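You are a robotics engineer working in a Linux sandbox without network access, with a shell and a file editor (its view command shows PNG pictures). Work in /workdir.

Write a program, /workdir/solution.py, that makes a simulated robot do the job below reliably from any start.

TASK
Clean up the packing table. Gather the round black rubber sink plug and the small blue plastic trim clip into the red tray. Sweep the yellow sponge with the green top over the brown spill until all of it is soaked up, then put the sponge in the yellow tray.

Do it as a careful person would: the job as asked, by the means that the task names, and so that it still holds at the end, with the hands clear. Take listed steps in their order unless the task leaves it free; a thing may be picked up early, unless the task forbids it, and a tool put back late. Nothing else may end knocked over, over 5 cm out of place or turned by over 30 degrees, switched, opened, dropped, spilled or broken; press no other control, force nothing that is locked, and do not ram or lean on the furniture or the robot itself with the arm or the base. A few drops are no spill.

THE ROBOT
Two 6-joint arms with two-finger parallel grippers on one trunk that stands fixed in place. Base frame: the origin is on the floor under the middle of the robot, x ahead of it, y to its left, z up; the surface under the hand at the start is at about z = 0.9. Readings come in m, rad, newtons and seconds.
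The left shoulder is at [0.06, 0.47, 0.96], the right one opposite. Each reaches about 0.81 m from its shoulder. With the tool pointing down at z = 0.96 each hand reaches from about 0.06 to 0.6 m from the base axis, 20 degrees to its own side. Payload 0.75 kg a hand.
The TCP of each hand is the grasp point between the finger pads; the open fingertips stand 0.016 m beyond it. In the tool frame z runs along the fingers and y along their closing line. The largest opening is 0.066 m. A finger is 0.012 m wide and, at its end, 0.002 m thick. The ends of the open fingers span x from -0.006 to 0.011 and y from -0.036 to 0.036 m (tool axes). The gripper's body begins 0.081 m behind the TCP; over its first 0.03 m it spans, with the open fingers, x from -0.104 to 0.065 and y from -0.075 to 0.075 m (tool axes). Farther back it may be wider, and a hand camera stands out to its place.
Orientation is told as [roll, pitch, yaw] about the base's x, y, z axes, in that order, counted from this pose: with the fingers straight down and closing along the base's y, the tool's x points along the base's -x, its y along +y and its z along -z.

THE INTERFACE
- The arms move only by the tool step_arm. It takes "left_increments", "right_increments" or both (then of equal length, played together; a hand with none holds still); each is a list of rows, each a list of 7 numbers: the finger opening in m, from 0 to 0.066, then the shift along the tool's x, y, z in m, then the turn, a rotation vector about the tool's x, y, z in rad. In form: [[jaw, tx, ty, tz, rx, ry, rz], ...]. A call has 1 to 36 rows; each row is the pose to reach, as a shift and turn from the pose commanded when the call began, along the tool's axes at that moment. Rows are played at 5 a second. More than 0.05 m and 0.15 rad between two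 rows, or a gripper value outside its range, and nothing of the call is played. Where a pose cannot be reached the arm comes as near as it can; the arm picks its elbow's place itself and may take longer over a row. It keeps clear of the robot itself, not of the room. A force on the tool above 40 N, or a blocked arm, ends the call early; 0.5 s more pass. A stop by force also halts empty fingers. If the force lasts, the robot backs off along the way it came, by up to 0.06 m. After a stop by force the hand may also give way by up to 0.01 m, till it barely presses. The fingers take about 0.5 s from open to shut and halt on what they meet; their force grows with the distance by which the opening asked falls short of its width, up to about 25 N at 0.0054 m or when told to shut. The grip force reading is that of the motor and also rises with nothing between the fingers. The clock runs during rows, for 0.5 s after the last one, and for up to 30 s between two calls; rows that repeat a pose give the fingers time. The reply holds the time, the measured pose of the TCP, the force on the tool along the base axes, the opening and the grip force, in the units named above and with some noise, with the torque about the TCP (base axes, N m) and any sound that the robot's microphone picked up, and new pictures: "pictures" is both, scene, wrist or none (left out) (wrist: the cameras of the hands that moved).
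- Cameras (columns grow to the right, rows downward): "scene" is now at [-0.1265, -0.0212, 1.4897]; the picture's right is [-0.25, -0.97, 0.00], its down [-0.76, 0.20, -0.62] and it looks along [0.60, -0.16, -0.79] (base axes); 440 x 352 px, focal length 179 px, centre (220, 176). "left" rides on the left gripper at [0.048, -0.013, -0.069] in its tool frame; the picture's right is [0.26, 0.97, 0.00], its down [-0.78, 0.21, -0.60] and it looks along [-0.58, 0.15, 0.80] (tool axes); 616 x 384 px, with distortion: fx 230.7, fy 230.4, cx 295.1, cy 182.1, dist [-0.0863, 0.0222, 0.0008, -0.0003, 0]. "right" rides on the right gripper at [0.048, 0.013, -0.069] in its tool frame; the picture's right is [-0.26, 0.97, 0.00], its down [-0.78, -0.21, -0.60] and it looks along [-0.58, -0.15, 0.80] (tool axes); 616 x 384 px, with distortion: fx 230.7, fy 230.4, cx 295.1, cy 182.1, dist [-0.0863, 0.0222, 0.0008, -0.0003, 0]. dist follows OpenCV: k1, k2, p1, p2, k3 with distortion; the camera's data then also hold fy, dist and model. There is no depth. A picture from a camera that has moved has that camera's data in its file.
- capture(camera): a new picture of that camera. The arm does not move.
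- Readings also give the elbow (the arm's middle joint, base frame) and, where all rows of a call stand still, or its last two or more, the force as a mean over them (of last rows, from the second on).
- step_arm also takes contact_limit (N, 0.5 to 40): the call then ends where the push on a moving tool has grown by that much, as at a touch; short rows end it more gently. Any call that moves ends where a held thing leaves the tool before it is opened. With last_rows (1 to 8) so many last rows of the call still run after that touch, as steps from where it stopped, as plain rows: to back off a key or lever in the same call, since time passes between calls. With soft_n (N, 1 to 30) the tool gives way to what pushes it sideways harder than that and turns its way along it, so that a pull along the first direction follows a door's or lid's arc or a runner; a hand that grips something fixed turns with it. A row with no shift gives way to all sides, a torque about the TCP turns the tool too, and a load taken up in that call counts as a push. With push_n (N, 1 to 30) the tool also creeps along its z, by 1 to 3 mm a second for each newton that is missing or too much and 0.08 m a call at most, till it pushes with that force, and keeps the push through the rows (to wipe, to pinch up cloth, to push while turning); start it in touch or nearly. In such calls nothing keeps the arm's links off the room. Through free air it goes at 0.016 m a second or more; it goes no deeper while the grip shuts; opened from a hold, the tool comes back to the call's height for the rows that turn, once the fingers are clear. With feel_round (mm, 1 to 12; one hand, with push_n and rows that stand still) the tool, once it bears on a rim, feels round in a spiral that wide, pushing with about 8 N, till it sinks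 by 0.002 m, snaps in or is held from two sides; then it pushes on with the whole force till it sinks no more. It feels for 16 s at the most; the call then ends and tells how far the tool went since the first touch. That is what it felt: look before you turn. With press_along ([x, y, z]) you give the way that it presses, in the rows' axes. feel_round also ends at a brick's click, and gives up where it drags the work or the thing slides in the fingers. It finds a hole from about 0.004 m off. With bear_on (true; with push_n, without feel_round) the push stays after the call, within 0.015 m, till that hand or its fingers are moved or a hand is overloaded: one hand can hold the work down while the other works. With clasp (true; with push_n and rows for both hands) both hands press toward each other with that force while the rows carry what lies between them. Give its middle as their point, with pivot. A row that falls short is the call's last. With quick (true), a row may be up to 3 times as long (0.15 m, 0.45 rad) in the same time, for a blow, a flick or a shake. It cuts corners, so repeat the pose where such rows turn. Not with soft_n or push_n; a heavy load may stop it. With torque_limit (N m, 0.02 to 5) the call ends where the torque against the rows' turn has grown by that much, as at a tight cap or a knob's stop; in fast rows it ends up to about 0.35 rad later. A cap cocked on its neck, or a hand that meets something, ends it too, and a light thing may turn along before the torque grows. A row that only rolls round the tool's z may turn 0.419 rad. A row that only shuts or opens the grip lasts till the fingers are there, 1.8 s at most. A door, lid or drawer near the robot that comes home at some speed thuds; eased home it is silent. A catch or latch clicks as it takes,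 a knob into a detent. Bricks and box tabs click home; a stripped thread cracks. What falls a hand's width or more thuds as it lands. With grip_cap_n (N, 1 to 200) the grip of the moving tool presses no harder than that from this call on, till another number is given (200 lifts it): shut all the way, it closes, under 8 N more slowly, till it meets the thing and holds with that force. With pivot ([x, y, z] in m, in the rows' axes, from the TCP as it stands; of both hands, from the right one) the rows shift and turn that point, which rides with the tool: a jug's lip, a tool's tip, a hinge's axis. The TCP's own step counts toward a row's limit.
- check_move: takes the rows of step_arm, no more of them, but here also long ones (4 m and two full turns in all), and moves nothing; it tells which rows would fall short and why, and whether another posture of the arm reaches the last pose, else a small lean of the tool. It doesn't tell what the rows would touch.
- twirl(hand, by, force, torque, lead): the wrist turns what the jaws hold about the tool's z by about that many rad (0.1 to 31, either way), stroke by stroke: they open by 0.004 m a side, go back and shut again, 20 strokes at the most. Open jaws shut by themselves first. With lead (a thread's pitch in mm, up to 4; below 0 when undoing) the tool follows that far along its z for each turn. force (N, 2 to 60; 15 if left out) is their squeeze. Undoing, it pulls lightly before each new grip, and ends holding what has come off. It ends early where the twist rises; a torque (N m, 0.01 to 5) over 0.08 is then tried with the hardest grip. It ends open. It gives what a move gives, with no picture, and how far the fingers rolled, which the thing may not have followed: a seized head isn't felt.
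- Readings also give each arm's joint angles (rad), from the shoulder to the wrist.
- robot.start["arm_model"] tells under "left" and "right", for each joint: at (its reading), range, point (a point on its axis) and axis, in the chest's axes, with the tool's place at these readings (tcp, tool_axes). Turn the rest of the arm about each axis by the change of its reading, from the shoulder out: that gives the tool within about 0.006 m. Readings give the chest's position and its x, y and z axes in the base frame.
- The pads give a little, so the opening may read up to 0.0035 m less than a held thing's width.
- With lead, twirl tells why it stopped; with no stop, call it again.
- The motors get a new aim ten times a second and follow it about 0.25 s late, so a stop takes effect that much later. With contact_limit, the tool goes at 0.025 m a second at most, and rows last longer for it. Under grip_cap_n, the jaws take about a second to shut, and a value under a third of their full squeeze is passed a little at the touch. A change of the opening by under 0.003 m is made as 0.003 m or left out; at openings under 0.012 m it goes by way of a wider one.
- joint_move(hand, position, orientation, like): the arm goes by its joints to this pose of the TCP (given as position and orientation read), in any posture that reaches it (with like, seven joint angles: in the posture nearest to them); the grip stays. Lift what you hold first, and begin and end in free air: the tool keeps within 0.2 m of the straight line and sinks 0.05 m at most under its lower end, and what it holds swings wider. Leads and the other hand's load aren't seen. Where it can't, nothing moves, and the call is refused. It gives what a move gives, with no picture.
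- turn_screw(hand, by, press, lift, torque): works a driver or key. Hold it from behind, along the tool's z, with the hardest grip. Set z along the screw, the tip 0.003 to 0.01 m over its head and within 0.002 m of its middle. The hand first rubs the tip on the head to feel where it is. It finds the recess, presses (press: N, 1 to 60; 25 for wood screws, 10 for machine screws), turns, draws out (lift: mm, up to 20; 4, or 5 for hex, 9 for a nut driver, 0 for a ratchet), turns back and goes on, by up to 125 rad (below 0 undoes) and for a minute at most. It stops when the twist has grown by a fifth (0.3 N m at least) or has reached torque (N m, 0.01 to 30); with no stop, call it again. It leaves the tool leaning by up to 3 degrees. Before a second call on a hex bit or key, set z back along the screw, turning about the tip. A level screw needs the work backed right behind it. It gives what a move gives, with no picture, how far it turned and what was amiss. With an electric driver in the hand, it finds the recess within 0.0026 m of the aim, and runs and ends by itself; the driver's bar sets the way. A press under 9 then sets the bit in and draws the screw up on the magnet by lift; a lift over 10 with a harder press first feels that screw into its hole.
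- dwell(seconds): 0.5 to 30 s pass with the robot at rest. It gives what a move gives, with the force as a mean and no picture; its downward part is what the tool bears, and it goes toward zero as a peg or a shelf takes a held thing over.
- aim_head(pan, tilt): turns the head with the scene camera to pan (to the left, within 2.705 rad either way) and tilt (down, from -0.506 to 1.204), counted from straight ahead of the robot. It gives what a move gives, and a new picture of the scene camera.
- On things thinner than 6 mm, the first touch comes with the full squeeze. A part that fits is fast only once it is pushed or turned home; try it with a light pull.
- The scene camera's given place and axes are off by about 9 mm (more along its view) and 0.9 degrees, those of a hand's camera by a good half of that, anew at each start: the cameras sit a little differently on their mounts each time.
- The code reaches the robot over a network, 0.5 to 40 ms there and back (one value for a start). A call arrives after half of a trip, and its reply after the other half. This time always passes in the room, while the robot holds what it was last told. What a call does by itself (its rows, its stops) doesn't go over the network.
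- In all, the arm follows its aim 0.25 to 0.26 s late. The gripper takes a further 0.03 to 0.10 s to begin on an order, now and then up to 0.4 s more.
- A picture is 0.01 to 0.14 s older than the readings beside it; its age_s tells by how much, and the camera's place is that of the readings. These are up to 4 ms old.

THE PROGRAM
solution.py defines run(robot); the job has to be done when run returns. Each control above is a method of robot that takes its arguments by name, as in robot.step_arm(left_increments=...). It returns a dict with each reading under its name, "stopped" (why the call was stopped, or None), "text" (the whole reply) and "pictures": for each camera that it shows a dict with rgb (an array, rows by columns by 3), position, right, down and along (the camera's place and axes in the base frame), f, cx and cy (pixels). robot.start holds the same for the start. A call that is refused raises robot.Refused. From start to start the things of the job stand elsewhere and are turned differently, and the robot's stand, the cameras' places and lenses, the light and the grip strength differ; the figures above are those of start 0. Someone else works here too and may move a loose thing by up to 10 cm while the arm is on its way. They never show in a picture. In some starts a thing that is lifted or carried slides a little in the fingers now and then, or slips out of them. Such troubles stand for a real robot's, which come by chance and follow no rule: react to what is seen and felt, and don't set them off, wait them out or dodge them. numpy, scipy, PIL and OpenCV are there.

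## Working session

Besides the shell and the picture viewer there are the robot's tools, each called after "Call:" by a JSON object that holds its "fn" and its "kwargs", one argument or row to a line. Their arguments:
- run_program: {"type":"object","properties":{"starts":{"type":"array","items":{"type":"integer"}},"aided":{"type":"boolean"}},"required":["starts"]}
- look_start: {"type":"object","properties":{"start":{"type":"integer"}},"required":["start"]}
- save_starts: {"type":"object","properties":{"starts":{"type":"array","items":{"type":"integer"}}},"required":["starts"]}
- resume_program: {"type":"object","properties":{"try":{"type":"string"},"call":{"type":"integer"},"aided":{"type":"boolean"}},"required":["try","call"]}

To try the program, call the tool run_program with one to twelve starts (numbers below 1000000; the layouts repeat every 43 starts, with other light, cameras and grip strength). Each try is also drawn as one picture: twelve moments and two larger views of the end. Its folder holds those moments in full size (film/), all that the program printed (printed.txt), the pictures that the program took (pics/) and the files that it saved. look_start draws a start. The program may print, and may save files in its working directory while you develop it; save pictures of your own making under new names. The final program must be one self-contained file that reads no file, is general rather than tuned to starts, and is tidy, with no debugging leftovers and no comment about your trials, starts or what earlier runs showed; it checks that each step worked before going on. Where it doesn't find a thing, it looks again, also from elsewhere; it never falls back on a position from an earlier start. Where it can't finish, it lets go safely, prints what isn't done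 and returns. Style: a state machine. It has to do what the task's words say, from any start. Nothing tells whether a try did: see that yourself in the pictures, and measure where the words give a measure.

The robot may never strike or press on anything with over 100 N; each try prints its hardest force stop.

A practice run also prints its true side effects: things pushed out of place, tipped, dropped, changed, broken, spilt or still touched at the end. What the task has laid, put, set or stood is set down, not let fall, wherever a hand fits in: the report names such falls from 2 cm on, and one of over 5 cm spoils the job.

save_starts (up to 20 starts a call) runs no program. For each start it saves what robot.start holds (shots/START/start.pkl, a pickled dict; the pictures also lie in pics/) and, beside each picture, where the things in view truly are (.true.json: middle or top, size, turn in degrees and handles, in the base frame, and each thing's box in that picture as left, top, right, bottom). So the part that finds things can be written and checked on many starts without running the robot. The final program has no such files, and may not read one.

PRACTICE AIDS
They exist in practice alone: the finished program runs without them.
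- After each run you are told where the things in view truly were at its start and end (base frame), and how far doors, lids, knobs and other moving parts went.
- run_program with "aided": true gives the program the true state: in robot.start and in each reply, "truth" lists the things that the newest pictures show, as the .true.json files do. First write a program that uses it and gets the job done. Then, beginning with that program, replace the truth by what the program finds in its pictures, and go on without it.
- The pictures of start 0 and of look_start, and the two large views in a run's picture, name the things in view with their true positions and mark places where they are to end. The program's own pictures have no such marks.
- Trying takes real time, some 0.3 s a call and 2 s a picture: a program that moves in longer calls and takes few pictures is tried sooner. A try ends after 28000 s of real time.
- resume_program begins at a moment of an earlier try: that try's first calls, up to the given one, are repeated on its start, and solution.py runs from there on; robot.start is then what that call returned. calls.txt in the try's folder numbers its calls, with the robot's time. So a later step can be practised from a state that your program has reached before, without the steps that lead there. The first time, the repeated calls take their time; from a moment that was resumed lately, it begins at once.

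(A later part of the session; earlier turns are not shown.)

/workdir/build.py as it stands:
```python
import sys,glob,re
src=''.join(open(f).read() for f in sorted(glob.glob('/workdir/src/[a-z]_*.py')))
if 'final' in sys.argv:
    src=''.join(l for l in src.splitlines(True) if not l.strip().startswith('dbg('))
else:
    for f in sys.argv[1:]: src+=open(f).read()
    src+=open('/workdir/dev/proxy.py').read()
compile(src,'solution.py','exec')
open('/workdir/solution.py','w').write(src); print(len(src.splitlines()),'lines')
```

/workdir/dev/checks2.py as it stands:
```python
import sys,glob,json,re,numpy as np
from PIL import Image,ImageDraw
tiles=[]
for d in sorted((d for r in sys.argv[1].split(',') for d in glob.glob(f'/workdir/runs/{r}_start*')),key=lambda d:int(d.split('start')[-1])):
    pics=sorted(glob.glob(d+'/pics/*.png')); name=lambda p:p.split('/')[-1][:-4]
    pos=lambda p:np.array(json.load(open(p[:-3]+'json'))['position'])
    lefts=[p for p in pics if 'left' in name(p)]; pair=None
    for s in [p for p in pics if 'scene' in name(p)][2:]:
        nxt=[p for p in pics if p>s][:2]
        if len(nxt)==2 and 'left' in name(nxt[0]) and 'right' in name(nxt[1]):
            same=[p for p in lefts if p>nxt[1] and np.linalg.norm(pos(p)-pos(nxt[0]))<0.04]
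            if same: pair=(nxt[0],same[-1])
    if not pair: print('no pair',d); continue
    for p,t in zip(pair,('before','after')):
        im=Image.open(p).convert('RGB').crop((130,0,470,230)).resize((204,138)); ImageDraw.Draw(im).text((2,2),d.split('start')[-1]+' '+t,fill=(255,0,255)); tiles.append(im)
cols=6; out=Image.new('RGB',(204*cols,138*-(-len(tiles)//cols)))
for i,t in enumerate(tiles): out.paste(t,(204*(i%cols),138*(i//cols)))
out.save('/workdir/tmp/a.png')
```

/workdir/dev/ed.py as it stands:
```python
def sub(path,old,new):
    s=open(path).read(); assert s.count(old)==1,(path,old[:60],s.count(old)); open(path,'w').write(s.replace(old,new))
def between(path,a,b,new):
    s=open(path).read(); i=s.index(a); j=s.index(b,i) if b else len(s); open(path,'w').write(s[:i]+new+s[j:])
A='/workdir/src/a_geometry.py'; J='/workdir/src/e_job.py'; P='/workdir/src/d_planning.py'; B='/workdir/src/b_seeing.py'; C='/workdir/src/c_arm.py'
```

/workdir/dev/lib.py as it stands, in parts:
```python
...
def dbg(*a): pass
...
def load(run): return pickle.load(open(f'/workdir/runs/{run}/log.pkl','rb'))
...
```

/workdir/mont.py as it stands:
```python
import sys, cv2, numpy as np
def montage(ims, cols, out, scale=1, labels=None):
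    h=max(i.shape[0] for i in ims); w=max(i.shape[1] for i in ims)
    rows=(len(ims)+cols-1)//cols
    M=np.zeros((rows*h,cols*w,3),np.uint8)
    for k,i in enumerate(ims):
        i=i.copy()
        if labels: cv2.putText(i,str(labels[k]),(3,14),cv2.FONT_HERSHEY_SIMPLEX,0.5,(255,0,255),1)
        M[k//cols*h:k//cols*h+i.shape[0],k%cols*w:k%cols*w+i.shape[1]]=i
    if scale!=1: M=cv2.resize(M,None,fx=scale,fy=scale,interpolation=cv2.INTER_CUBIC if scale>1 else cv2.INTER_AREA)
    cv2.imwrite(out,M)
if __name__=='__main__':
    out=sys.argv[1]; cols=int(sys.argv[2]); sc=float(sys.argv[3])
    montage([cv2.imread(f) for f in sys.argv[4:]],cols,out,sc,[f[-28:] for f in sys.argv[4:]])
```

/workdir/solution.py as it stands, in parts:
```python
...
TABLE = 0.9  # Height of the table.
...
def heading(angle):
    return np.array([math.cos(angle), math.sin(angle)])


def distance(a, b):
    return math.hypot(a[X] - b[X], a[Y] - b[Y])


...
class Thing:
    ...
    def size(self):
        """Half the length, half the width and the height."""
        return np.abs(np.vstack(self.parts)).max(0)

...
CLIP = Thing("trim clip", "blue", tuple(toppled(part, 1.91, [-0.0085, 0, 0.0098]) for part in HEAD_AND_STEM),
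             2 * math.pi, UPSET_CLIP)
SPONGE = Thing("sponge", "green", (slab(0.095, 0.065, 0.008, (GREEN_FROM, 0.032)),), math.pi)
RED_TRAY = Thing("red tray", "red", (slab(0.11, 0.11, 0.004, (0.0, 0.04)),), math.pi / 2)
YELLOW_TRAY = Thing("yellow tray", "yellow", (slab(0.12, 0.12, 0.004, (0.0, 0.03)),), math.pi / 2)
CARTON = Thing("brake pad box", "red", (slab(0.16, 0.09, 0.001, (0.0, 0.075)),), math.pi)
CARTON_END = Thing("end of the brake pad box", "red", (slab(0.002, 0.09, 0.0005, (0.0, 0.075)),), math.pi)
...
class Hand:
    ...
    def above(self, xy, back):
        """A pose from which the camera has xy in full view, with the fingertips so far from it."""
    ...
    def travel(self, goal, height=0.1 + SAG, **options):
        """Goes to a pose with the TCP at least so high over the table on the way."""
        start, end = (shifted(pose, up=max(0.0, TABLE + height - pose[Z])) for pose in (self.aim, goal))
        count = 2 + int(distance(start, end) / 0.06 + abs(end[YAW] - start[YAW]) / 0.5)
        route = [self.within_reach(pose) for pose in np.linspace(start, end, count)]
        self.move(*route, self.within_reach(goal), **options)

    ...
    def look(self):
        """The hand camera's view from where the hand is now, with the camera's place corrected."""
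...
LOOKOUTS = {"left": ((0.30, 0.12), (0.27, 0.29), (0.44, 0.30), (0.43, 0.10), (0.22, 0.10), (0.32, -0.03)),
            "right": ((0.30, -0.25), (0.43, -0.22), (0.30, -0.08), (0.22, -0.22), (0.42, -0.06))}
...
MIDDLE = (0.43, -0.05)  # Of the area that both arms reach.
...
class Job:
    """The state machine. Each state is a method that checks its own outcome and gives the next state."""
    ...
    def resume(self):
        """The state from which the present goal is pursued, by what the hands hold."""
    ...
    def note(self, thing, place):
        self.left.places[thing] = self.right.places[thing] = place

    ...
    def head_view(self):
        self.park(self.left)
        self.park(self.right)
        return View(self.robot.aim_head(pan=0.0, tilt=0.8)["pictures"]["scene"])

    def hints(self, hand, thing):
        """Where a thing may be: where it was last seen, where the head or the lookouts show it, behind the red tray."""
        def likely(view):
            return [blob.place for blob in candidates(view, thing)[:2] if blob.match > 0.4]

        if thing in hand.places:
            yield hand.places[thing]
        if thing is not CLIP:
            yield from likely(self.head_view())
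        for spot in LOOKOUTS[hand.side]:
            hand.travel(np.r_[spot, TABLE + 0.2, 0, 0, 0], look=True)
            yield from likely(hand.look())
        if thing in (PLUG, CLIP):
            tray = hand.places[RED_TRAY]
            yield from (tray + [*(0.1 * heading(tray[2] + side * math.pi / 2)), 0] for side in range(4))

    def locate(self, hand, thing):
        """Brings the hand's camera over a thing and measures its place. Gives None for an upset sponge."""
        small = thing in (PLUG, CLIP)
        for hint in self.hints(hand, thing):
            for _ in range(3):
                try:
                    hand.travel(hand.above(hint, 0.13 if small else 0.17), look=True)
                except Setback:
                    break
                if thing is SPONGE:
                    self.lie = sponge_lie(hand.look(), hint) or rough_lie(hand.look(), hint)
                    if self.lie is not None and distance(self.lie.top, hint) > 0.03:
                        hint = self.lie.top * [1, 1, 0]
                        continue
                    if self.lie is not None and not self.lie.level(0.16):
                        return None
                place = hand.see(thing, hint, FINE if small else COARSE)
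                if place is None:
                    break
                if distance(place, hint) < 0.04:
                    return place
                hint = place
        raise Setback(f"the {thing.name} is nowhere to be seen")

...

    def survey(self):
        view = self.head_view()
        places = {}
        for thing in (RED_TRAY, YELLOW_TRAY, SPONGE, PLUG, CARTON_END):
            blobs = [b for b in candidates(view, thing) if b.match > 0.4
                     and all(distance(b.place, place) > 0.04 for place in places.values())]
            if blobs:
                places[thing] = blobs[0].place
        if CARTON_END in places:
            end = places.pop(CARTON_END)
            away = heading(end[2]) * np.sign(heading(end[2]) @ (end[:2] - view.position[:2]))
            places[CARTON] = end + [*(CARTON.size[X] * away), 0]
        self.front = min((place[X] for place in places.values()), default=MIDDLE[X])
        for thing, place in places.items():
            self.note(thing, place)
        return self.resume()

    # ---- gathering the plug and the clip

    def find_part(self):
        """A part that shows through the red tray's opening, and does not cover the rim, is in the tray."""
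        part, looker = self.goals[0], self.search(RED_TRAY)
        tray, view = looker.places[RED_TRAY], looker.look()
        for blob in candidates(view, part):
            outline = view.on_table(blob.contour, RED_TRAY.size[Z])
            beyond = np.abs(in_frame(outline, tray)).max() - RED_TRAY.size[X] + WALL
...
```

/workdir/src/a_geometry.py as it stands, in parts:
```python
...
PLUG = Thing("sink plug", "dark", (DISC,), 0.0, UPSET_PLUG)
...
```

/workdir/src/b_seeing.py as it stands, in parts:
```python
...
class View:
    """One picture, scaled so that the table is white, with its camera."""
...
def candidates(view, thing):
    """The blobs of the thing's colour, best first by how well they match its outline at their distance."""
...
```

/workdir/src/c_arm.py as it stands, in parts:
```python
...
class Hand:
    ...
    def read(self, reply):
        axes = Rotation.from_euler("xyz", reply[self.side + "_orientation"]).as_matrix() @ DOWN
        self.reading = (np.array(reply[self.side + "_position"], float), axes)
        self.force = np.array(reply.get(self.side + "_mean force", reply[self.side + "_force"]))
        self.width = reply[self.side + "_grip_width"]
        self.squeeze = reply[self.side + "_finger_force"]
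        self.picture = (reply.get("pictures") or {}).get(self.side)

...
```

Call:
{"fn": "run_program", "kwargs": {
  "starts": [31,32,33,34,35,36,37,38,39,40,41,42]
}}

```text
start 31: the program ran to its end; ended at 274 s after 165 calls; force stops 0; side effects: none; picture: runs/063_start31/film.png
truly, at the start (base frame, m): trim clip middle [0.445, 0.239, 0.909], turned 156.0 degrees; parts tray middle [0.547, 0.018, 0.92], turned 15.0 degrees; sink plug middle [0.53, 0.232, 0.91], turned 170.0 degrees; sponge middle [0.496, -0.258, 0.916]; parts tray middle [0.654, -0.143, 0.915], turned -27.0 degrees; brake pad box middle [0.43, -0.4, 0.937], turned -86.0 degrees
truly, at the end (base frame, m): trim clip middle [0.533, 0.032, 0.913], turned 119.0 degrees; parts tray middle [0.541, 0.027, 0.92], turned 17.0 degrees; sink plug middle [0.566, 0.009, 0.914], turned 141.0 degrees; sponge middle [0.655, -0.145, 0.92]; parts tray middle [0.654, -0.143, 0.915], turned -27.0 degrees; fuel filter box middle [0.43, -0.58, 0.97], turned -98.0 degrees; brake pad box middle [0.43, -0.4, 0.937], turned -86.0 degrees; parts tray middle [0.42, -0.8, 0.93], turned -90.0 degrees
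truly, parts that move: top packing table drawer slides from 0 (shut) to 336 (open) mm: 0 at the start, 0 to 0 on the way, 0 at the end; scanner clear key slides from 0 (shut) to 4 (open) mm: -0 at the start, -0 to -0 on the way, -0 at the end; second packing table drawer slides from 0 (shut) to 336 (open) mm: 0 at the start, 0 to 0 on the way, 0 at the end
The job is done.

start 32: the program ran to its end; ended at 285 s after 158 calls; force stops 0; side effects: none; picture: runs/063_start32/film.png
truly, at the start (base frame, m): trim clip middle [0.357, 0.131, 0.909], turned -132.0 degrees; parts tray middle [0.488, -0.023, 0.92], turned -179.0 degrees; sink plug middle [0.584, 0.175, 0.91], turned 58.0 degrees; sponge middle [0.358, -0.223, 0.916]; parts tray middle [0.66, -0.186, 0.915], turned 0.0 degrees; brake pad box middle [0.38, -0.45, 0.937], turned -86.0 degrees
truly, at the end (base frame, m): trim clip middle [0.493, -0.021, 0.913], turned -76.0 degrees; parts tray middle [0.494, -0.022, 0.92], turned -179.0 degrees; sink plug middle [0.52, -0.047, 0.914], turned 45.0 degrees; sponge middle [0.663, -0.186, 0.92]; parts tray middle [0.66, -0.186, 0.915], turned 0.0 degrees; brake pad box middle [0.38, -0.45, 0.937], turned -86.0 degrees; fuel filter box middle [0.38, -0.63, 0.97], turned -98.0 degrees
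truly, parts that move: top packing table drawer slides from 0 (shut) to 336 (open) mm: 0 at the start, 0 to 0 on the way, 0 at the end; second packing table drawer slides from 0 (shut) to 336 (open) mm: 0 at the start, 0 to 0 on the way, 0 at the end; scanner clear key slides from 0 (shut) to 4 (open) mm: -0 at the start, -0 to -0 on the way, -0 at the end
SET_DOWN_PART: the sink plug met something above the tray's floor
PICK_PART: the trim clip is not where it was
The job is done.

start 33: the program ran to its end; ended at 293 s after 160 calls; force stops 0; side effects: none; picture: runs/063_start33/film.png
truly, at the start (base frame, m): trim clip middle [0.299, 0.245, 0.909], turned 65.0 degrees; parts tray middle [0.412, 0.266, 0.92], turned -97.0 degrees; sink plug middle [0.672, 0.252, 0.91], turned -129.0 degrees; sponge middle [0.381, -0.195, 0.916]; parts tray middle [0.58, -0.118, 0.917], turned -96.0 degrees; brake pad box middle [0.38, -0.35, 0.937], turned -86.0 degrees
truly, at the end (base frame, m): trim clip middle [0.385, 0.27, 0.913], turned 177.0 degrees; parts tray middle [0.41, 0.262, 0.92], turned -96.0 degrees; sink plug middle [0.424, 0.245, 0.914], turned -161.0 degrees; sponge middle [0.585, -0.115, 0.922]; parts tray middle [0.58, -0.118, 0.917], turned -96.0 degrees; fuel filter box middle [0.38, -0.53, 0.97], turned -98.0 degrees; brake pad box middle [0.38, -0.35, 0.937], turned -86.0 degrees; parts tray middle [0.37, -0.75, 0.93], turned -90.0 degrees
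truly, parts that move: top packing table drawer slides from 0 (shut) to 336 (open) mm: 0 at the start, 0 to 0 on the way, 0 at the end; scanner clear key slides from 0 (shut) to 4 (open) mm: -0 at the start, -0 to -0 on the way, -0 at the end; second packing table drawer slides from 0 (shut) to 336 (open) mm: 0 at the start, 0 to 0 on the way, 0 at the end
The job is done.

start 34: the program ran to its end; ended at 247 s after 141 calls; force stops 0; side effects: none; picture: runs/063_start34/film.png
truly, at the start (base frame, m): parts tray middle [0.349, 0.093, 0.92], turned 67.0 degrees; sink plug middle [0.584, 0.188, 0.91], turned -32.0 degrees; sponge middle [0.293, -0.179, 0.916]; parts tray middle [0.519, -0.181, 0.915], turned -93.0 degrees; brake pad box middle [0.38, -0.4, 0.937], turned -86.0 degrees
truly, at the end (base frame, m): trim clip middle [0.333, 0.112, 0.913], turned -24.0 degrees; parts tray middle [0.354, 0.095, 0.92], turned 67.0 degrees; sink plug middle [0.361, 0.074, 0.914], turned -70.0 degrees; sponge middle [0.516, -0.18, 0.92]; parts tray middle [0.519, -0.181, 0.915], turned -93.0 degrees; fuel filter box middle [0.38, -0.58, 0.97], turned -98.0 degrees; brake pad box middle [0.38, -0.4, 0.937], turned -86.0 degrees; parts tray middle [0.37, -0.8, 0.93], turned -90.0 degrees
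truly, parts that move: top packing table drawer slides from 0 (shut) to 336 (open) mm: 0 at the start, 0 to 0 on the way, 0 at the end; scanner clear key slides from 0 (shut) to 4 (open) mm: -0 at the start, -0 to -0 on the way, -0 at the end; second packing table drawer slides from 0 (shut) to 336 (open) mm: 0 at the start, 0 to 0 on the way, 0 at the end
The job is done.

start 35: the program ran to its end; ended at 264 s after 160 calls; force stops 0; side effects: none; picture: runs/063_start35/film.png
truly, at the start (base frame, m): parts tray middle [0.47, 0.025, 0.92], turned -100.0 degrees; sink plug middle [0.528, 0.168, 0.91], turned 153.0 degrees; sponge middle [0.337, -0.236, 0.916]; parts tray middle [0.587, -0.204, 0.915], turned 81.0 degrees; brake pad box middle [0.43, -0.45, 0.937], turned -86.0 degrees
truly, at the end (base frame, m): trim clip middle [0.471, 0.029, 0.913], turned -8.0 degrees; parts tray middle [0.475, 0.02, 0.92], turned -100.0 degrees; sink plug middle [0.494, -0.004, 0.914], turned 130.0 degrees; sponge middle [0.589, -0.198, 0.92]; parts tray middle [0.587, -0.204, 0.915], turned 81.0 degrees; brake pad box middle [0.43, -0.45, 0.937], turned -86.0 degrees; fuel filter box middle [0.43, -0.63, 0.97], turned -98.0 degrees
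truly, parts that move: top packing table drawer slides from 0 (shut) to 336 (open) mm: 0 at the start, 0 to 0 on the way, 0 at the end; second packing table drawer slides from 0 (shut) to 336 (open) mm: 0 at the start, 0 to 0 on the way, 0 at the end
The job is done.

start 36: the program ran to its end; ended at 269 s after 155 calls; force stops 0; side effects: none; picture: runs/063_start36/film.png
truly, at the start (base frame, m): parts tray middle [0.399, 0.143, 0.92], turned 71.0 degrees; sink plug middle [0.702, 0.27, 0.91], turned 37.0 degrees; sponge middle [0.496, -0.196, 0.916]; parts tray middle [0.571, -0.054, 0.915], turned 166.0 degrees; brake pad box middle [0.43, -0.35, 0.937], turned -86.0 degrees
truly, at the end (base frame, m): trim clip middle [0.38, 0.157, 0.913], turned 171.0 degrees; parts tray middle [0.398, 0.146, 0.92], turned 73.0 degrees; sink plug middle [0.403, 0.118, 0.914], turned -8.0 degrees; sponge middle [0.573, -0.058, 0.92]; parts tray middle [0.571, -0.054, 0.915], turned 166.0 degrees; fuel filter box middle [0.43, -0.53, 0.97], turned -98.0 degrees; brake pad box middle [0.43, -0.35, 0.937], turned -86.0 degrees; parts tray middle [0.42, -0.75, 0.93], turned -90.0 degrees
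truly, parts that move: top packing table drawer slides from 0 (shut) to 336 (open) mm: 0 at the start, 0 to 0 on the way, 0 at the end; scanner clear key slides from 0 (shut) to 4 (open) mm: -0 at the start, -0 to -0 on the way, -0 at the end; second packing table drawer slides from 0 (shut) to 336 (open) mm: 0 at the start, 0 to 0 on the way, 0 at the end
The job is done.

start 37: the program ran to its end; ended at 276 s after 157 calls; force stops 0; side effects: none; picture: runs/063_start37/film.png
truly, at the start (base frame, m): trim clip middle [0.266, 0.105, 0.909], turned 52.0 degrees; parts tray middle [0.413, 0.03, 0.92], turned 97.0 degrees; sink plug middle [0.448, 0.176, 0.91], turned 90.0 degrees; sponge middle [0.378, -0.299, 0.916]; parts tray middle [0.566, -0.132, 0.915], turned 82.0 degrees; brake pad box middle [0.38, -0.45, 0.937], turned -86.0 degrees
truly, at the end (base frame, m): trim clip middle [0.4, 0.059, 0.913], turned 101.0 degrees; parts tray middle [0.41, 0.033, 0.92], turned 98.0 degrees; sink plug middle [0.43, 0.018, 0.914], turned 87.0 degrees; sponge middle [0.567, -0.132, 0.92]; parts tray middle [0.566, -0.132, 0.915], turned 82.0 degrees; brake pad box middle [0.38, -0.45, 0.937], turned -86.0 degrees; fuel filter box middle [0.38, -0.63, 0.97], turned -98.0 degrees
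truly, parts that move: top packing table drawer slides from 0 (shut) to 336 (open) mm: 0 at the start, 0 to 0 on the way, 0 at the end; scanner clear key slides from 0 (shut) to 4 (open) mm: -0 at the start, -0 to -0 on the way, -0 at the end; second packing table drawer slides from 0 (shut) to 336 (open) mm: 0 at the start, 0 to 0 on the way, 0 at the end
The job is done.

start 38: the program ran to its end; ended at 261 s after 156 calls; force stops 0; side effects: none; picture: runs/063_start38/film.png
truly, at the start (base frame, m): trim clip middle [0.339, 0.298, 0.909], turned 84.0 degrees; parts tray middle [0.321, 0.141, 0.92], turned 12.0 degrees; sink plug middle [0.563, 0.221, 0.91], turned 111.0 degrees; sponge middle [0.305, -0.153, 0.916]; parts tray middle [0.515, -0.116, 0.915], turned -42.0 degrees; brake pad box middle [0.38, -0.35, 0.937], turned -86.0 degrees
truly, at the end (base frame, m): trim clip middle [0.327, 0.17, 0.913], turned 100.0 degrees; parts tray middle [0.323, 0.142, 0.92], turned 12.0 degrees; sink plug middle [0.327, 0.123, 0.914], turned 57.0 degrees; sponge middle [0.516, -0.116, 0.92]; parts tray middle [0.515, -0.116, 0.915], turned -42.0 degrees; fuel filter box middle [0.38, -0.53, 0.97], turned -98.0 degrees; brake pad box middle [0.38, -0.35, 0.937], turned -86.0 degrees; parts tray middle [0.37, -0.75, 0.93], turned -90.0 degrees
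truly, parts that move: top packing table drawer slides from 0 (shut) to 336 (open) mm: 0 at the start, 0 to 0 on the way, 0 at the end; second packing table drawer slides from 0 (shut) to 336 (open) mm: 0 at the start, 0 to 0 on the way, 0 at the end
The job is done.

start 39: the program ran to its end; ended at 311 s after 164 calls; force stops 0; side effects: none; picture: runs/063_start39/film.png
truly, at the start (base frame, m): trim clip middle [0.362, 0.194, 0.909], turned 67.0 degrees; parts tray middle [0.362, 0.021, 0.92], turned 159.0 degrees; sink plug middle [0.613, 0.011, 0.91], turned 56.0 degrees; sponge middle [0.431, -0.292, 0.916]; parts tray middle [0.623, -0.203, 0.915], turned -75.0 degrees; brake pad box middle [0.38, -0.45, 0.937], turned -86.0 degrees
truly, at the end (base frame, m): parts tray middle [0.367, 0.03, 0.92], turned 161.0 degrees; sink plug middle [0.386, 0.029, 0.914], turned 75.0 degrees; sponge middle [0.626, -0.205, 0.92]; parts tray middle [0.623, -0.203, 0.915], turned -75.0 degrees; brake pad box middle [0.38, -0.45, 0.937], turned -86.0 degrees; fuel filter box middle [0.38, -0.63, 0.97], turned -98.0 degrees
truly, parts that move: top packing table drawer slides from 0 (shut) to 336 (open) mm: 0 at the start, 0 to 0 on the way, 0 at the end; scanner clear key slides from 0 (shut) to 4 (open) mm: -0 at the start, -0 to -0 on the way, -0 at the end; second packing table drawer slides from 0 (shut) to 336 (open) mm: 0 at the start, 0 to 0 on the way, 0 at the end
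PICK_PART: the sink plug is not where it was
The job is done.

start 40: the program ran to its end; ended at 286 s after 153 calls; force stops 0; side effects: order fuel tipped; order fuel was pushed out of place; picture: runs/063_start40/film.png
truly, at the start (base frame, m): parts tray middle [0.367, 0.086, 0.92], turned 12.0 degrees; sink plug middle [0.58, 0.087, 0.91], turned -142.0 degrees; sponge middle [0.294, -0.191, 0.916]; parts tray middle [0.583, -0.155, 0.915], turned 3.0 degrees; brake pad box middle [0.38, -0.4, 0.937], turned -86.0 degrees
truly, at the end (base frame, m): trim clip middle [0.358, 0.093, 0.913], turned 101.0 degrees; parts tray middle [0.366, 0.085, 0.92], turned 14.0 degrees; sink plug middle [0.392, 0.066, 0.914], turned -139.0 degrees; sponge middle [0.584, -0.155, 0.92]; parts tray middle [0.583, -0.155, 0.915], turned 3.0 degrees; brake pad box middle [0.38, -0.4, 0.937], turned -86.0 degrees; fuel filter box middle [0.445, -0.542, 0.974], turned -103.0 degrees; parts tray middle [0.37, -0.8, 0.93], turned -90.0 degrees
truly, parts that move: scanner clear key slides from 0 (shut) to 4 (open) mm: -0 at the start, -0 to -0 on the way, -0 at the end; top packing table drawer slides from 0 (shut) to 336 (open) mm: 0 at the start, 0 to 0 on the way, 0 at the end; second packing table drawer slides from 0 (shut) to 336 (open) mm: 0 at the start, 0 to 0 on the way, 0 at the end
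The job is done.

start 41: the program ran to its end; ended at 247 s after 142 calls; force stops 0; side effects: none; picture: runs/063_start41/film.png
truly, at the start (base frame, m): trim clip middle [0.479, 0.26, 0.909], turned 141.0 degrees; parts tray middle [0.497, -0.013, 0.92], turned -171.0 degrees; sink plug middle [0.598, 0.211, 0.91], turned -150.0 degrees; sponge middle [0.317, -0.284, 0.916]; parts tray middle [0.513, -0.251, 0.915], turned 22.0 degrees; brake pad box middle [0.38, -0.45, 0.937], turned -86.0 degrees
truly, at the end (base frame, m): trim clip middle [0.492, 0.001, 0.913], turned 117.0 degrees; parts tray middle [0.495, -0.013, 0.92], turned -172.0 degrees; sink plug middle [0.526, -0.036, 0.914], turned -158.0 degrees; sponge middle [0.512, -0.25, 0.92]; parts tray middle [0.513, -0.251, 0.915], turned 22.0 degrees; brake pad box middle [0.38, -0.45, 0.937], turned -86.0 degrees; fuel filter box middle [0.38, -0.63, 0.97], turned -98.0 degrees
truly, parts that move: top packing table drawer slides from 0 (shut) to 336 (open) mm: 0 at the start, 0 to 0 on the way, 0 at the end; scanner clear key slides from 0 (shut) to 4 (open) mm: -0 at the start, -0 to -0 on the way, -0 at the end; second packing table drawer slides from 0 (shut) to 336 (open) mm: 0 at the start, 0 to 0 on the way, 0 at the end
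The job is done.

start 42: the program ran to its end; ended at 255 s after 143 calls; force stops 0; side effects: none; picture: runs/063_start42/film.png
truly, at the start (base frame, m): trim clip middle [0.288, 0.197, 0.909], turned 97.0 degrees; parts tray middle [0.462, 0.088, 0.92], turned -62.0 degrees; sink plug middle [0.523, 0.228, 0.91], turned 94.0 degrees; sponge middle [0.349, -0.249, 0.916]; parts tray middle [0.594, -0.166, 0.915], turned -162.0 degrees; brake pad box middle [0.38, -0.45, 0.937], turned -86.0 degrees
truly, at the end (base frame, m): trim clip middle [0.449, 0.104, 0.913], turned 113.0 degrees; parts tray middle [0.459, 0.083, 0.92], turned -62.0 degrees; sink plug middle [0.484, 0.079, 0.914], turned 102.0 degrees; sponge middle [0.597, -0.166, 0.92]; parts tray middle [0.594, -0.166, 0.915], turned -162.0 degrees; brake pad box middle [0.38, -0.45, 0.937], turned -86.0 degrees; fuel filter box middle [0.38, -0.63, 0.97], turned -98.0 degrees
truly, parts that move: top packing table drawer slides from 0 (shut) to 336 (open) mm: 0 at the start, 0 to 0 on the way, 0 at the end; second packing table drawer slides from 0 (shut) to 336 (open) mm: 0 at the start, 0 to 0 on the way, 0 at the end
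The job is done.
```

View /workdir/runs/063_start40/film.png

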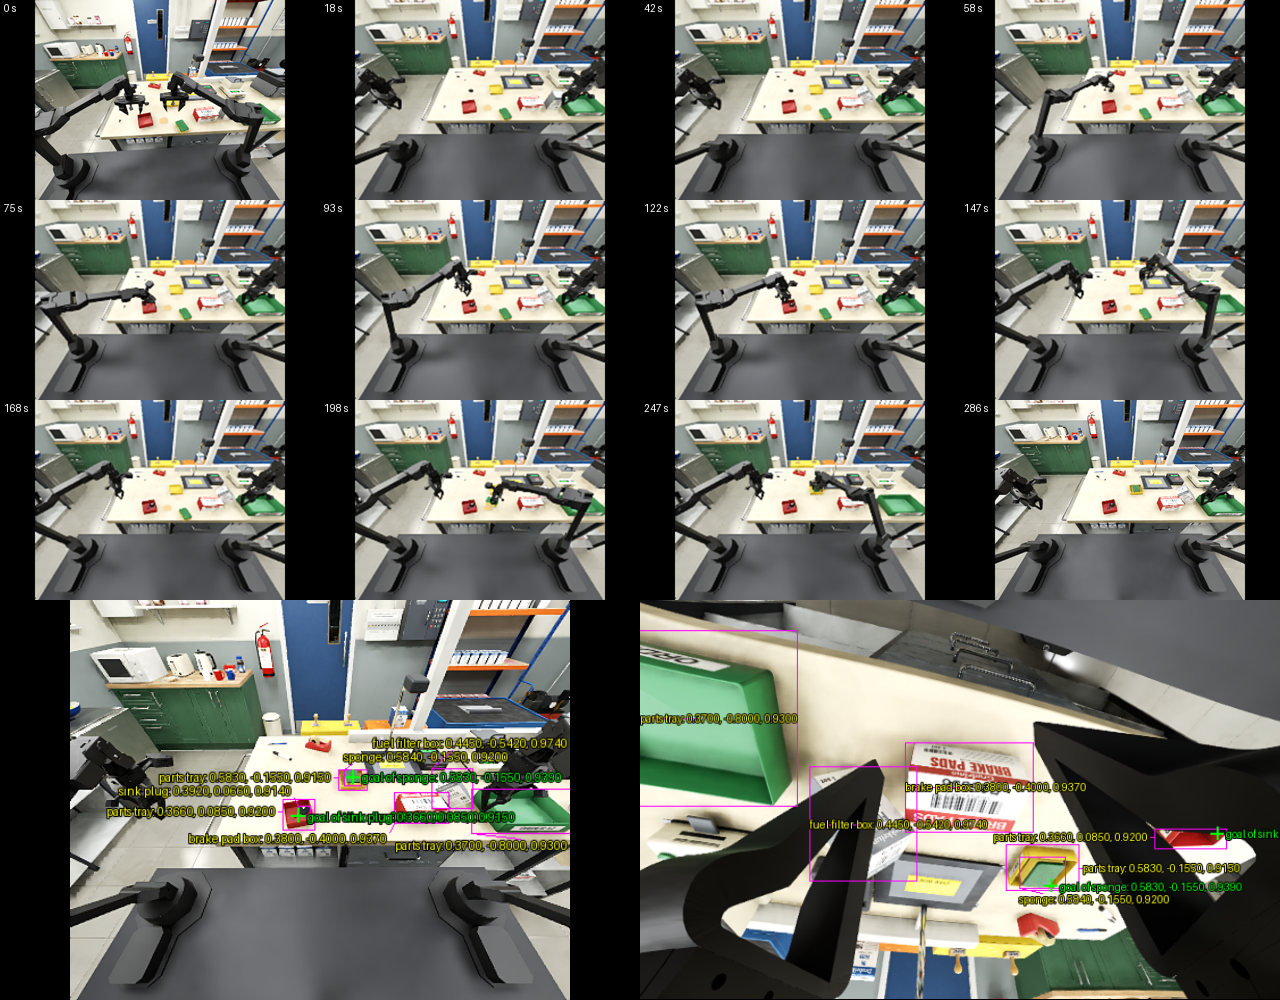

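```bash
cd /workdir; python3 dev/checks2.py 063; ls runs/063_start40/pics | grep png | tr '\n' ' '; echo; ls runs/063_start39/pics | grep png | tr '\n' ' '
```

```text
000_left.png 000_right.png 000_scene.png 001_left.png 002_right.png 004_scene.png 005_left.png 006_left.png 008_right.png 009_right.png 011_scene.png 012_right.png 013_right.png 017_left.png 019_left.png 020_left.png 022_left.png 023_left.png 035_left.png 054_left.png 056_left.png 057_left.png 058_left.png 060_left.png 061_left.png 062_left.png 074_left.png 090_left.png 092_right.png 094_right.png 095_left.png 099_scene.png 100_left.png 103_right.png 104_right.png 105_right.png 108_right.png 109_right.png 110_right.png 111_right.png 112_right.png 113_right.png 114_right.png 115_right.png 116_right.png 118_right.png 122_right.png 145_right.png 146_left.png 149_left.png 150_right.png 151_left.png 163_right.png 176_right.png 180_right.png 183_right.png 
000_left.png 000_right.png 000_scene.png 001_left.png 002_right.png 004_scene.png 005_left.png 006_left.png 008_left.png 010_left.png 013_right.png 015_right.png 016_right.png 017_right.png 019_right.png 020_right.png 022_right.png 035_right.png 057_left.png 058_left.png 060_left.png 061_left.png 063_left.png 064_left.png 076_left.png 092_left.png 095_right.png 096_right.png 097_left.png 101_scene.png 102_left.png 105_right.png 106_right.png 107_right.png 124_right.png 126_right.png 128_right.png 129_right.png 130_right.png 131_right.png 132_right.png 133_right.png 134_right.png 136_right.png 137_right.png 138_right.png 139_right.png 143_right.png 166_right.png 167_left.png 170_left.png 171_right.png 172_left.png 179_right.png 188_right.png 192_right.png 194_right.png 
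```

View /workdir/tmp/a.png

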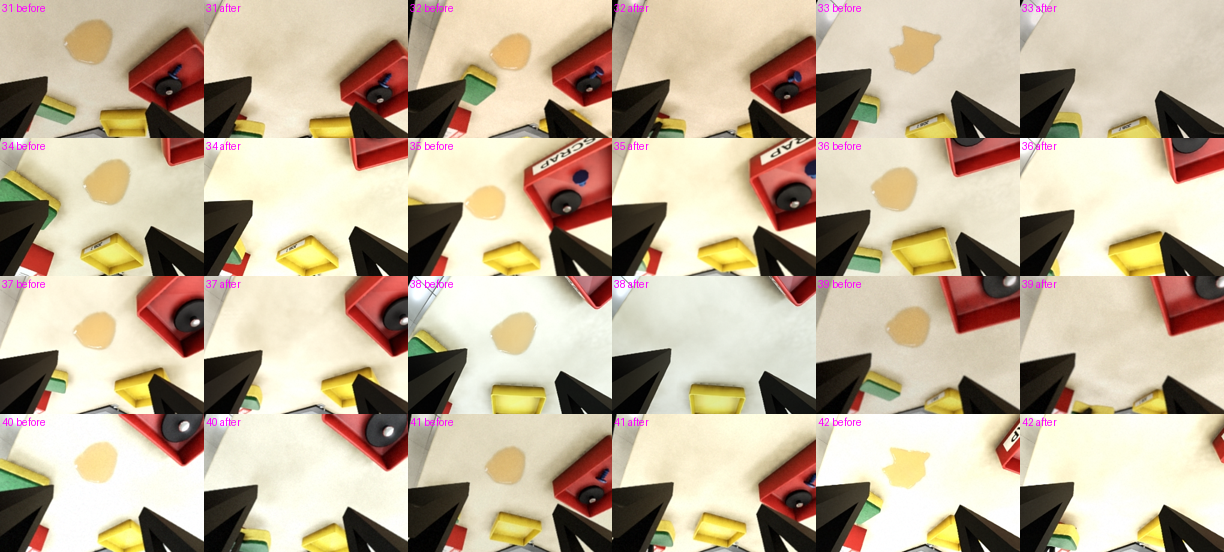

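```bash
cd /workdir; python3 - <<'EOF'
exec(open('/workdir/dev/lib.py').read())
import json
from PIL import Image
def pic(run,n):
    d=json.load(open(f'/workdir/runs/{run}/pics/{n}.json')); d['rgb']=np.array(Image.open(f'/workdir/runs/{run}/pics/{n}.png').convert('RGB')); return d
for n in ['004_scene','011_scene']:
    v=View(pic('063_start40',n)); print(n,[(b.place[:2].round(3),round(b.match,2)) for b in candidates(v,PLUG)[:4]])
for n in ['008_right','009_right','012_right','013_right']: print(n,pic('063_start40',n)['position'])
im=Image.new('RGB',(1232,768))
for i,f in enumerate(['063_start40/pics/008_right','063_start40/pics/009_right','063_start40/pics/004_scene','063_start39/pics/092_left']): im.paste(Image.open(f'/workdir/runs/{f}.png'),(616*(i%2),384*(i//2)))
im.save('/workdir/tmp/a.png')
EOF
```

```text
004_scene [(array([ 0.402, -0.548]), 0.54), (array([0.587, 0.09 ]), 0.47), (array([0.215, 0.148]), 0.27), (array([ 0.226, -0.507]), 0.12)]
011_scene [(array([ 0.433, -0.566]), 0.51), (array([0.587, 0.09 ]), 0.47), (array([0.215, 0.148]), 0.28), (array([ 0.225, -0.506]), 0.13)]
008_right [0.3373, -0.5197, 1.1261]
009_right [0.1733, -0.4845, 1.2068]
012_right [0.3697, -0.5368, 1.1268]
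013_right [0.4483, -0.0397, 1.0375]
```

View /workdir/tmp/a.png

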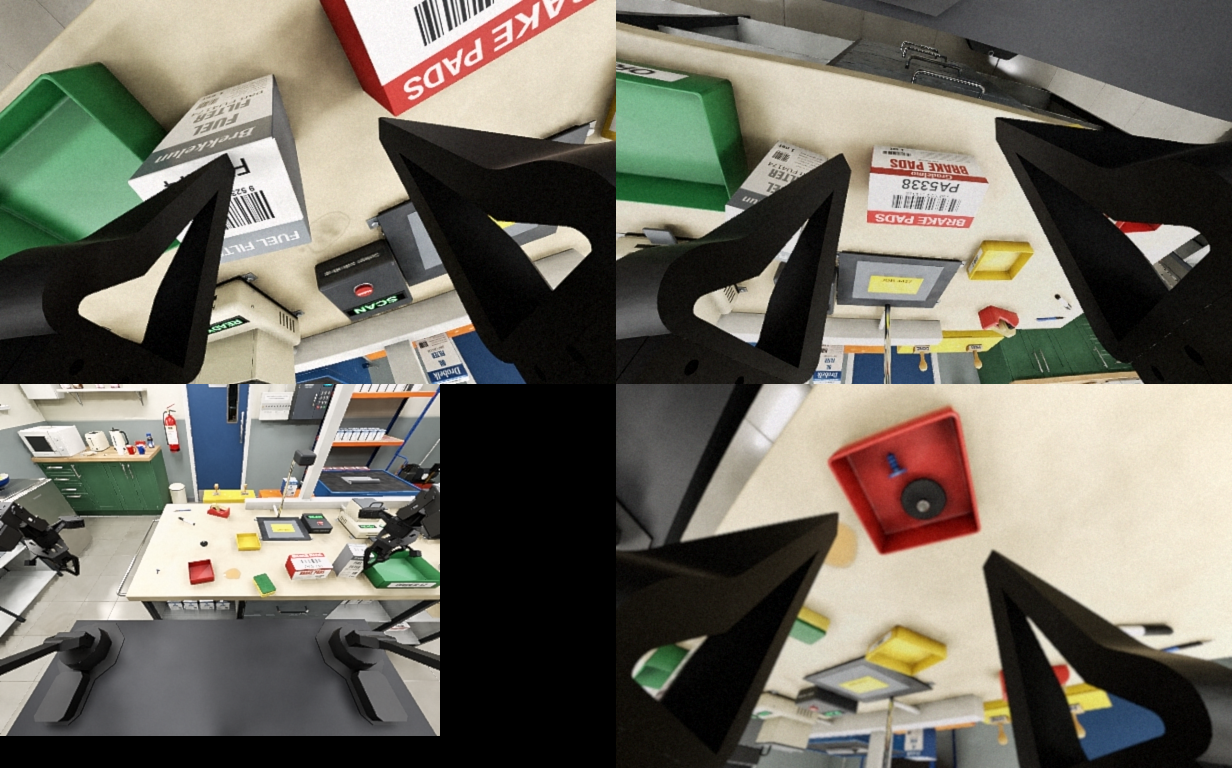

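```bash
cd /workdir; python3 - <<'EOF'
exec(open('/workdir/dev/ed.py').read())
between(J,'    def hints(self, hand, thing):','    def locate(','''    def likely(self, view, thing):
        """The places at which a picture seems to show a thing. Tall stock stands beyond the carton: no hand goes there."""
        limit = self.right.places[CARTON][Y] if CARTON in self.right.places else -math.inf
        return [blob.place for blob in candidates(view, thing) if blob.match > 0.4 and blob.place[Y] > limit]

    def hints(self, hand, thing):
        """Where a thing may be: where it was last seen, where the head or the lookouts show it, behind the red tray."""
        if thing in hand.places:
            yield hand.places[thing]
        if thing is not CLIP:
            yield from self.likely(self.head_view(), thing)[:2]
        for spot in LOOKOUTS[hand.side]:
            hand.travel(np.r_[spot, TABLE + 0.2, 0, 0, 0], look=True)
            yield from self.likely(hand.look(), thing)[:2]
        if thing in (PLUG, CLIP):
            tray = hand.places[RED_TRAY]
            yield from (tray + [*(0.1 * heading(tray[2] + side * math.pi / 2)), 0] for side in range(4))

''')
sub(J,'''        small = thing in (PLUG, CLIP)
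        for hint in self.hints(hand, thing):
            for _ in range(3):
                try:
                    hand.travel(hand.above(hint, 0.13 if small else 0.17), look=True)
''','''        small = thing in (PLUG, CLIP)
        back = 0.13 if small and hand is self.left else 0.17  # The right hand stays higher than the stock.
        for hint in self.hints(hand, thing):
            for _ in range(3):
                try:
                    hand.travel(hand.above(hint, back), look=True)
''')
between(J,'    def survey(self):','    # ---- gathering','''    def survey(self):
        """The head gives each thing's rough place. The carton is told by the red end that it turns to the head."""
        view, taken = self.head_view(), []
        for thing in (RED_TRAY, CARTON_END, YELLOW_TRAY, SPONGE, PLUG):
            places = [place for place in self.likely(view, thing) if all(distance(place, at) > 0.04 for at in taken)]
            if not places:
                continue
            place = places[0]
            taken.append(place)
            if thing is CARTON_END:
                away = heading(place[2]) * np.sign(heading(place[2]) @ (place[:2] - view.position[:2]))
                thing, place = CARTON, place + [*(CARTON.size[X] * away), 0]
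            self.note(thing, place)
        dbg('    head', {thing.name: place for thing, place in self.left.places.items()})
        self.front = min((place[X] for place in self.left.places.values()), default=MIDDLE[X])
        return self.resume()

''')
sub(J,'''        """The places at which a picture seems to show a thing. Tall stock stands beyond the carton: no hand goes there."""
''','''        """The places at which a picture seems to show a thing, short of the tall stock beyond the carton."""
''')
EOF
python3 build.py final; awk 'length>120{print FILENAME":"FNR": "length}' solution.py; python3 dev/lint.py | grep -v "\[\]"
cat > dev/heads.py <<'EOF'
exec(open('/workdir/dev/lib.py').read())
import json,collections,types
from PIL import Image
def pic(p):
    d=json.load(open(p[:-3]+'json')); d['rgb']=np.array(Image.open(p).convert('RGB')); return d
res=collections.defaultdict(list); seen=set()
for d in sorted(glob.glob('/workdir/runs/0[3-9]*_start*'),reverse=True):
    n=int(d.split('start')[-1]); sc=sorted(glob.glob(d+'/pics/*_scene.png'))
    if len(sc)<2 or n in seen or int(sc[1].split('/')[-1][:3])>6: continue
    seen.add(n)
    j=Job.__new__(Job); j.left=types.SimpleNamespace(places={}); j.right=types.SimpleNamespace(places={})
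    v=View(pic(sc[1])); j.head_view=lambda:v; j.resume=lambda:None; j.survey()
    res[n%43].append((n,j.left.places,{t:[round(b.match,2) for b in candidates(v,t)[:2]] for t in (RED_TRAY,PLUG,SPONGE,YELLOW_TRAY)}))
print(len(seen))
for k in sorted(res):
    out=[]
    for t in (RED_TRAY,CARTON,YELLOW_TRAY,SPONGE,PLUG):
        ps=np.array([p[t][:2] for n,p,_ in res[k] if t in p]); med=np.median(ps,0) if len(ps) else None
        odd=[(n,p[t][:2].round(2).tolist() if t in p else None) for n,p,_ in res[k] if t not in p or distance(p[t],med)>0.04]
        out.append(f"{t.name[:3]} {med.round(2) if med is not None else None}{odd or ''}")
    print(k,len(res[k]),*out)
EOF
python3 dev/heads.py
```

```text
1524 lines
unused top ['run']
stored never read set()
99
0 4 red [0.32 0.02] bra [ 0.38 -0.45] yel [ 0.64 -0.13] spo [ 0.41 -0.31] sin [0.51 0.1 ]
1 4 red [0.53 0.08] bra [ 0.43 -0.4 ] yel [ 0.62 -0.15] spo [ 0.41 -0.24] sin [0.49 0.25]
2 3 red [0.43 0.01] bra [ 0.39 -0.45] yel [ 0.6  -0.16] spo [ 0.35 -0.29] sin [0.47 0.15]
3 3 red [0.44 0.14] bra [ 0.39 -0.4 ] yel [ 0.63 -0.14] spo [ 0.33 -0.19] sin [0.69 0.21]
4 4 red [ 0.55 -0.01] bra [ 0.43 -0.46][(219, [0.5, -0.49])] yel [ 0.63 -0.21] spo [ 0.36 -0.27] sin [0.59 0.2 ]
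5 3 red [0.43 0.07] bra [ 0.38 -0.41] yel [ 0.51 -0.2 ] spo [ 0.3  -0.18] sin [0.46 0.3 ]
6 3 red [0.35 0.16] bra [ 0.38 -0.35] yel [ 0.6  -0.08] spo [ 0.39 -0.16] sin [0.58 0.26]
7 4 red [0.48 0.06][(50, [0.44, 0.06])] bra [ 0.39 -0.46] yel [ 0.61 -0.15][(50, [0.57, -0.15])] spo [ 0.36 -0.27] sin [0.54 0.17][(50, [0.49, 0.16])]
8 3 red [0.48 0.08] bra [ 0.43 -0.41] yel [ 0.6  -0.11] spo [ 0.41 -0.26] sin [0.67 0.18]
9 4 red [0.53 0.05] bra [ 0.5  -0.46] yel [ 0.66 -0.19] spo [ 0.51 -0.25] sin [0.63 0.26]
10 4 red [0.45 0.21] bra [ 0.44 -0.36] yel [ 0.57 -0.14] spo [ 0.41 -0.21] sin [0.64 0.23][(96, [0.65, 0.27])]
11 2 red [0.44 0.1 ] bra [ 0.43 -0.39] yel [ 0.55 -0.16] spo [ 0.4 -0.2] sin [0.65 0.21]
12 3 red [0.39 0.05] bra [ 0.38 -0.45] yel [ 0.59 -0.1 ] spo [ 0.37 -0.28] sin [0.57 0.05]
13 2 red [0.37 0.15] bra [ 0.38 -0.45] yel [ 0.66 -0.19] spo [ 0.42 -0.28] sin [0.5  0.21]
14 4 red [0.44 0.03] bra [ 0.42 -0.5 ] yel [ 0.63 -0.16] spo [ 0.42 -0.33] sin [0.56 0.09]
15 2 red [0.46 0.02] bra [ 0.39 -0.45] yel [ 0.59 -0.18] spo [ 0.4  -0.26] sin [0.54 0.19]
16 2 red [0.38 0.03] bra [ 0.39 -0.45] yel [ 0.62 -0.15] spo [ 0.36 -0.25] sin [0.57 0.27]
17 2 red [0.46 0.25] bra [ 0.39 -0.36] yel [ 0.55 -0.14] spo [ 0.35 -0.19] sin [0.64 0.2 ]
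18 2 red [0.42 0.1 ] bra [ 0.38 -0.41] yel [ 0.58 -0.18] spo [ 0.38 -0.25] sin [0.65 0.2 ]
19 2 red [0.38 0.12] bra [ 0.43 -0.36] yel [ 0.57 -0.07] spo [ 0.38 -0.19] sin [0.5  0.11]
20 2 red [0.41 0.07] bra [ 0.38 -0.46] yel [ 0.61 -0.15] spo [ 0.45 -0.3 ] sin [0.56 0.02]
21 6 red [0.49 0.16] bra [ 0.38 -0.46][(236, [0.35, -0.42])] yel [ 0.56 -0.16] spo [ 0.43 -0.27][(236, [0.4, -0.25])] sin [ 0.54 -0.02]
22 2 red [0.42 0.07] bra [ 0.43 -0.41] yel [ 0.63 -0.15] spo [ 0.44 -0.16] sin [0.65 0.18]
23 2 red [0.47 0.13] bra [ 0.39 -0.35] yel [ 0.56 -0.08] spo [ 0.3  -0.13] sin [0.66 0.25]
24 2 red [0.38 0.1 ] bra [ 0.44 -0.39] yel [ 0.65 -0.13] spo [ 0.37 -0.21] sin [0.64 0.09]
25 2 red [0.41 0.09] bra [ 0.43 -0.4 ] yel [ 0.56 -0.2 ] spo [ 0.37 -0.25] sin [0.5  0.27]
26 1 red [0.43 0.13] bra [ 0.39 -0.37] yel [ 0.56 -0.1 ] spo [ 0.39 -0.19] sin [0.56 0.16]
27 1 red [0.38 0.09] bra [ 0.42 -0.39] yel [ 0.58 -0.22] spo [ 0.34 -0.18] sin [0.69 0.1 ]
28 7 red [ 0.49 -0.13] bra [ 0.43 -0.6 ][(28, [0.47, -0.61])] yel [ 0.68 -0.29] spo [ 0.42 -0.38] sin [ 0.65 -0.12]
29 1 red [0.41 0.01] bra [ 0.39 -0.48] yel [ 0.6 -0.2] spo [ 0.41 -0.31] sin [0.56 0.1 ]
30 1 red [0.39 0.1 ] bra [ 0.45 -0.4 ] yel [ 0.66 -0.05] spo [ 0.33 -0.21] sin [0.68 0.3 ]
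31 1 red [0.57 0.01] bra [ 0.5  -0.41] yel [ 0.68 -0.15] spo [ 0.52 -0.27] sin [0.55 0.23]
32 1 red [ 0.48 -0.03] bra [ 0.37 -0.47] yel [ 0.65 -0.2 ] spo [ 0.35 -0.23] sin [0.58 0.17]
33 1 red [0.42 0.27] bra [ 0.39 -0.36] yel [ 0.59 -0.12] spo [ 0.39 -0.2 ] sin [0.67 0.25]
34 1 red [0.34 0.09] bra [ 0.37 -0.42] yel [ 0.52 -0.2 ] spo [ 0.28 -0.19] sin [0.58 0.18]
35 1 red [0.47 0.04] bra [ 0.43 -0.43] yel [ 0.59 -0.18] spo [ 0.34 -0.22] sin [0.52 0.18]
36 1 red [0.42 0.15] bra [ 0.46 -0.34] yel [ 0.59 -0.04] spo [ 0.51 -0.19] sin [0.73 0.28]
37 1 red [0.42 0.04] bra [ 0.39 -0.45] yel [ 0.57 -0.13] spo [ 0.38 -0.3 ] sin [0.46 0.19]
38 1 red [0.31 0.13] bra [ 0.37 -0.36] yel [ 0.5  -0.12] spo [ 0.29 -0.16] sin [0.54 0.21]
39 1 red [0.37 0.02] bra [ 0.39 -0.47] yel [ 0.64 -0.21] spo [ 0.44 -0.3 ] sin [0.63 0.  ]
40 1 red [0.37 0.09] bra [ 0.39 -0.4 ] yel [ 0.59 -0.15] spo [ 0.3  -0.19] sin [0.59 0.09]
41 1 red [ 0.49 -0.01] bra [ 0.38 -0.45] yel [ 0.5  -0.24] spo [ 0.31 -0.28] sin [0.59 0.22]
42 1 red [0.47 0.09] bra [ 0.4  -0.45] yel [ 0.6  -0.16] spo [ 0.35 -0.24] sin [0.53 0.23]
```

```bash
cd /workdir; python3 build.py
```

```text
1570 lines
```

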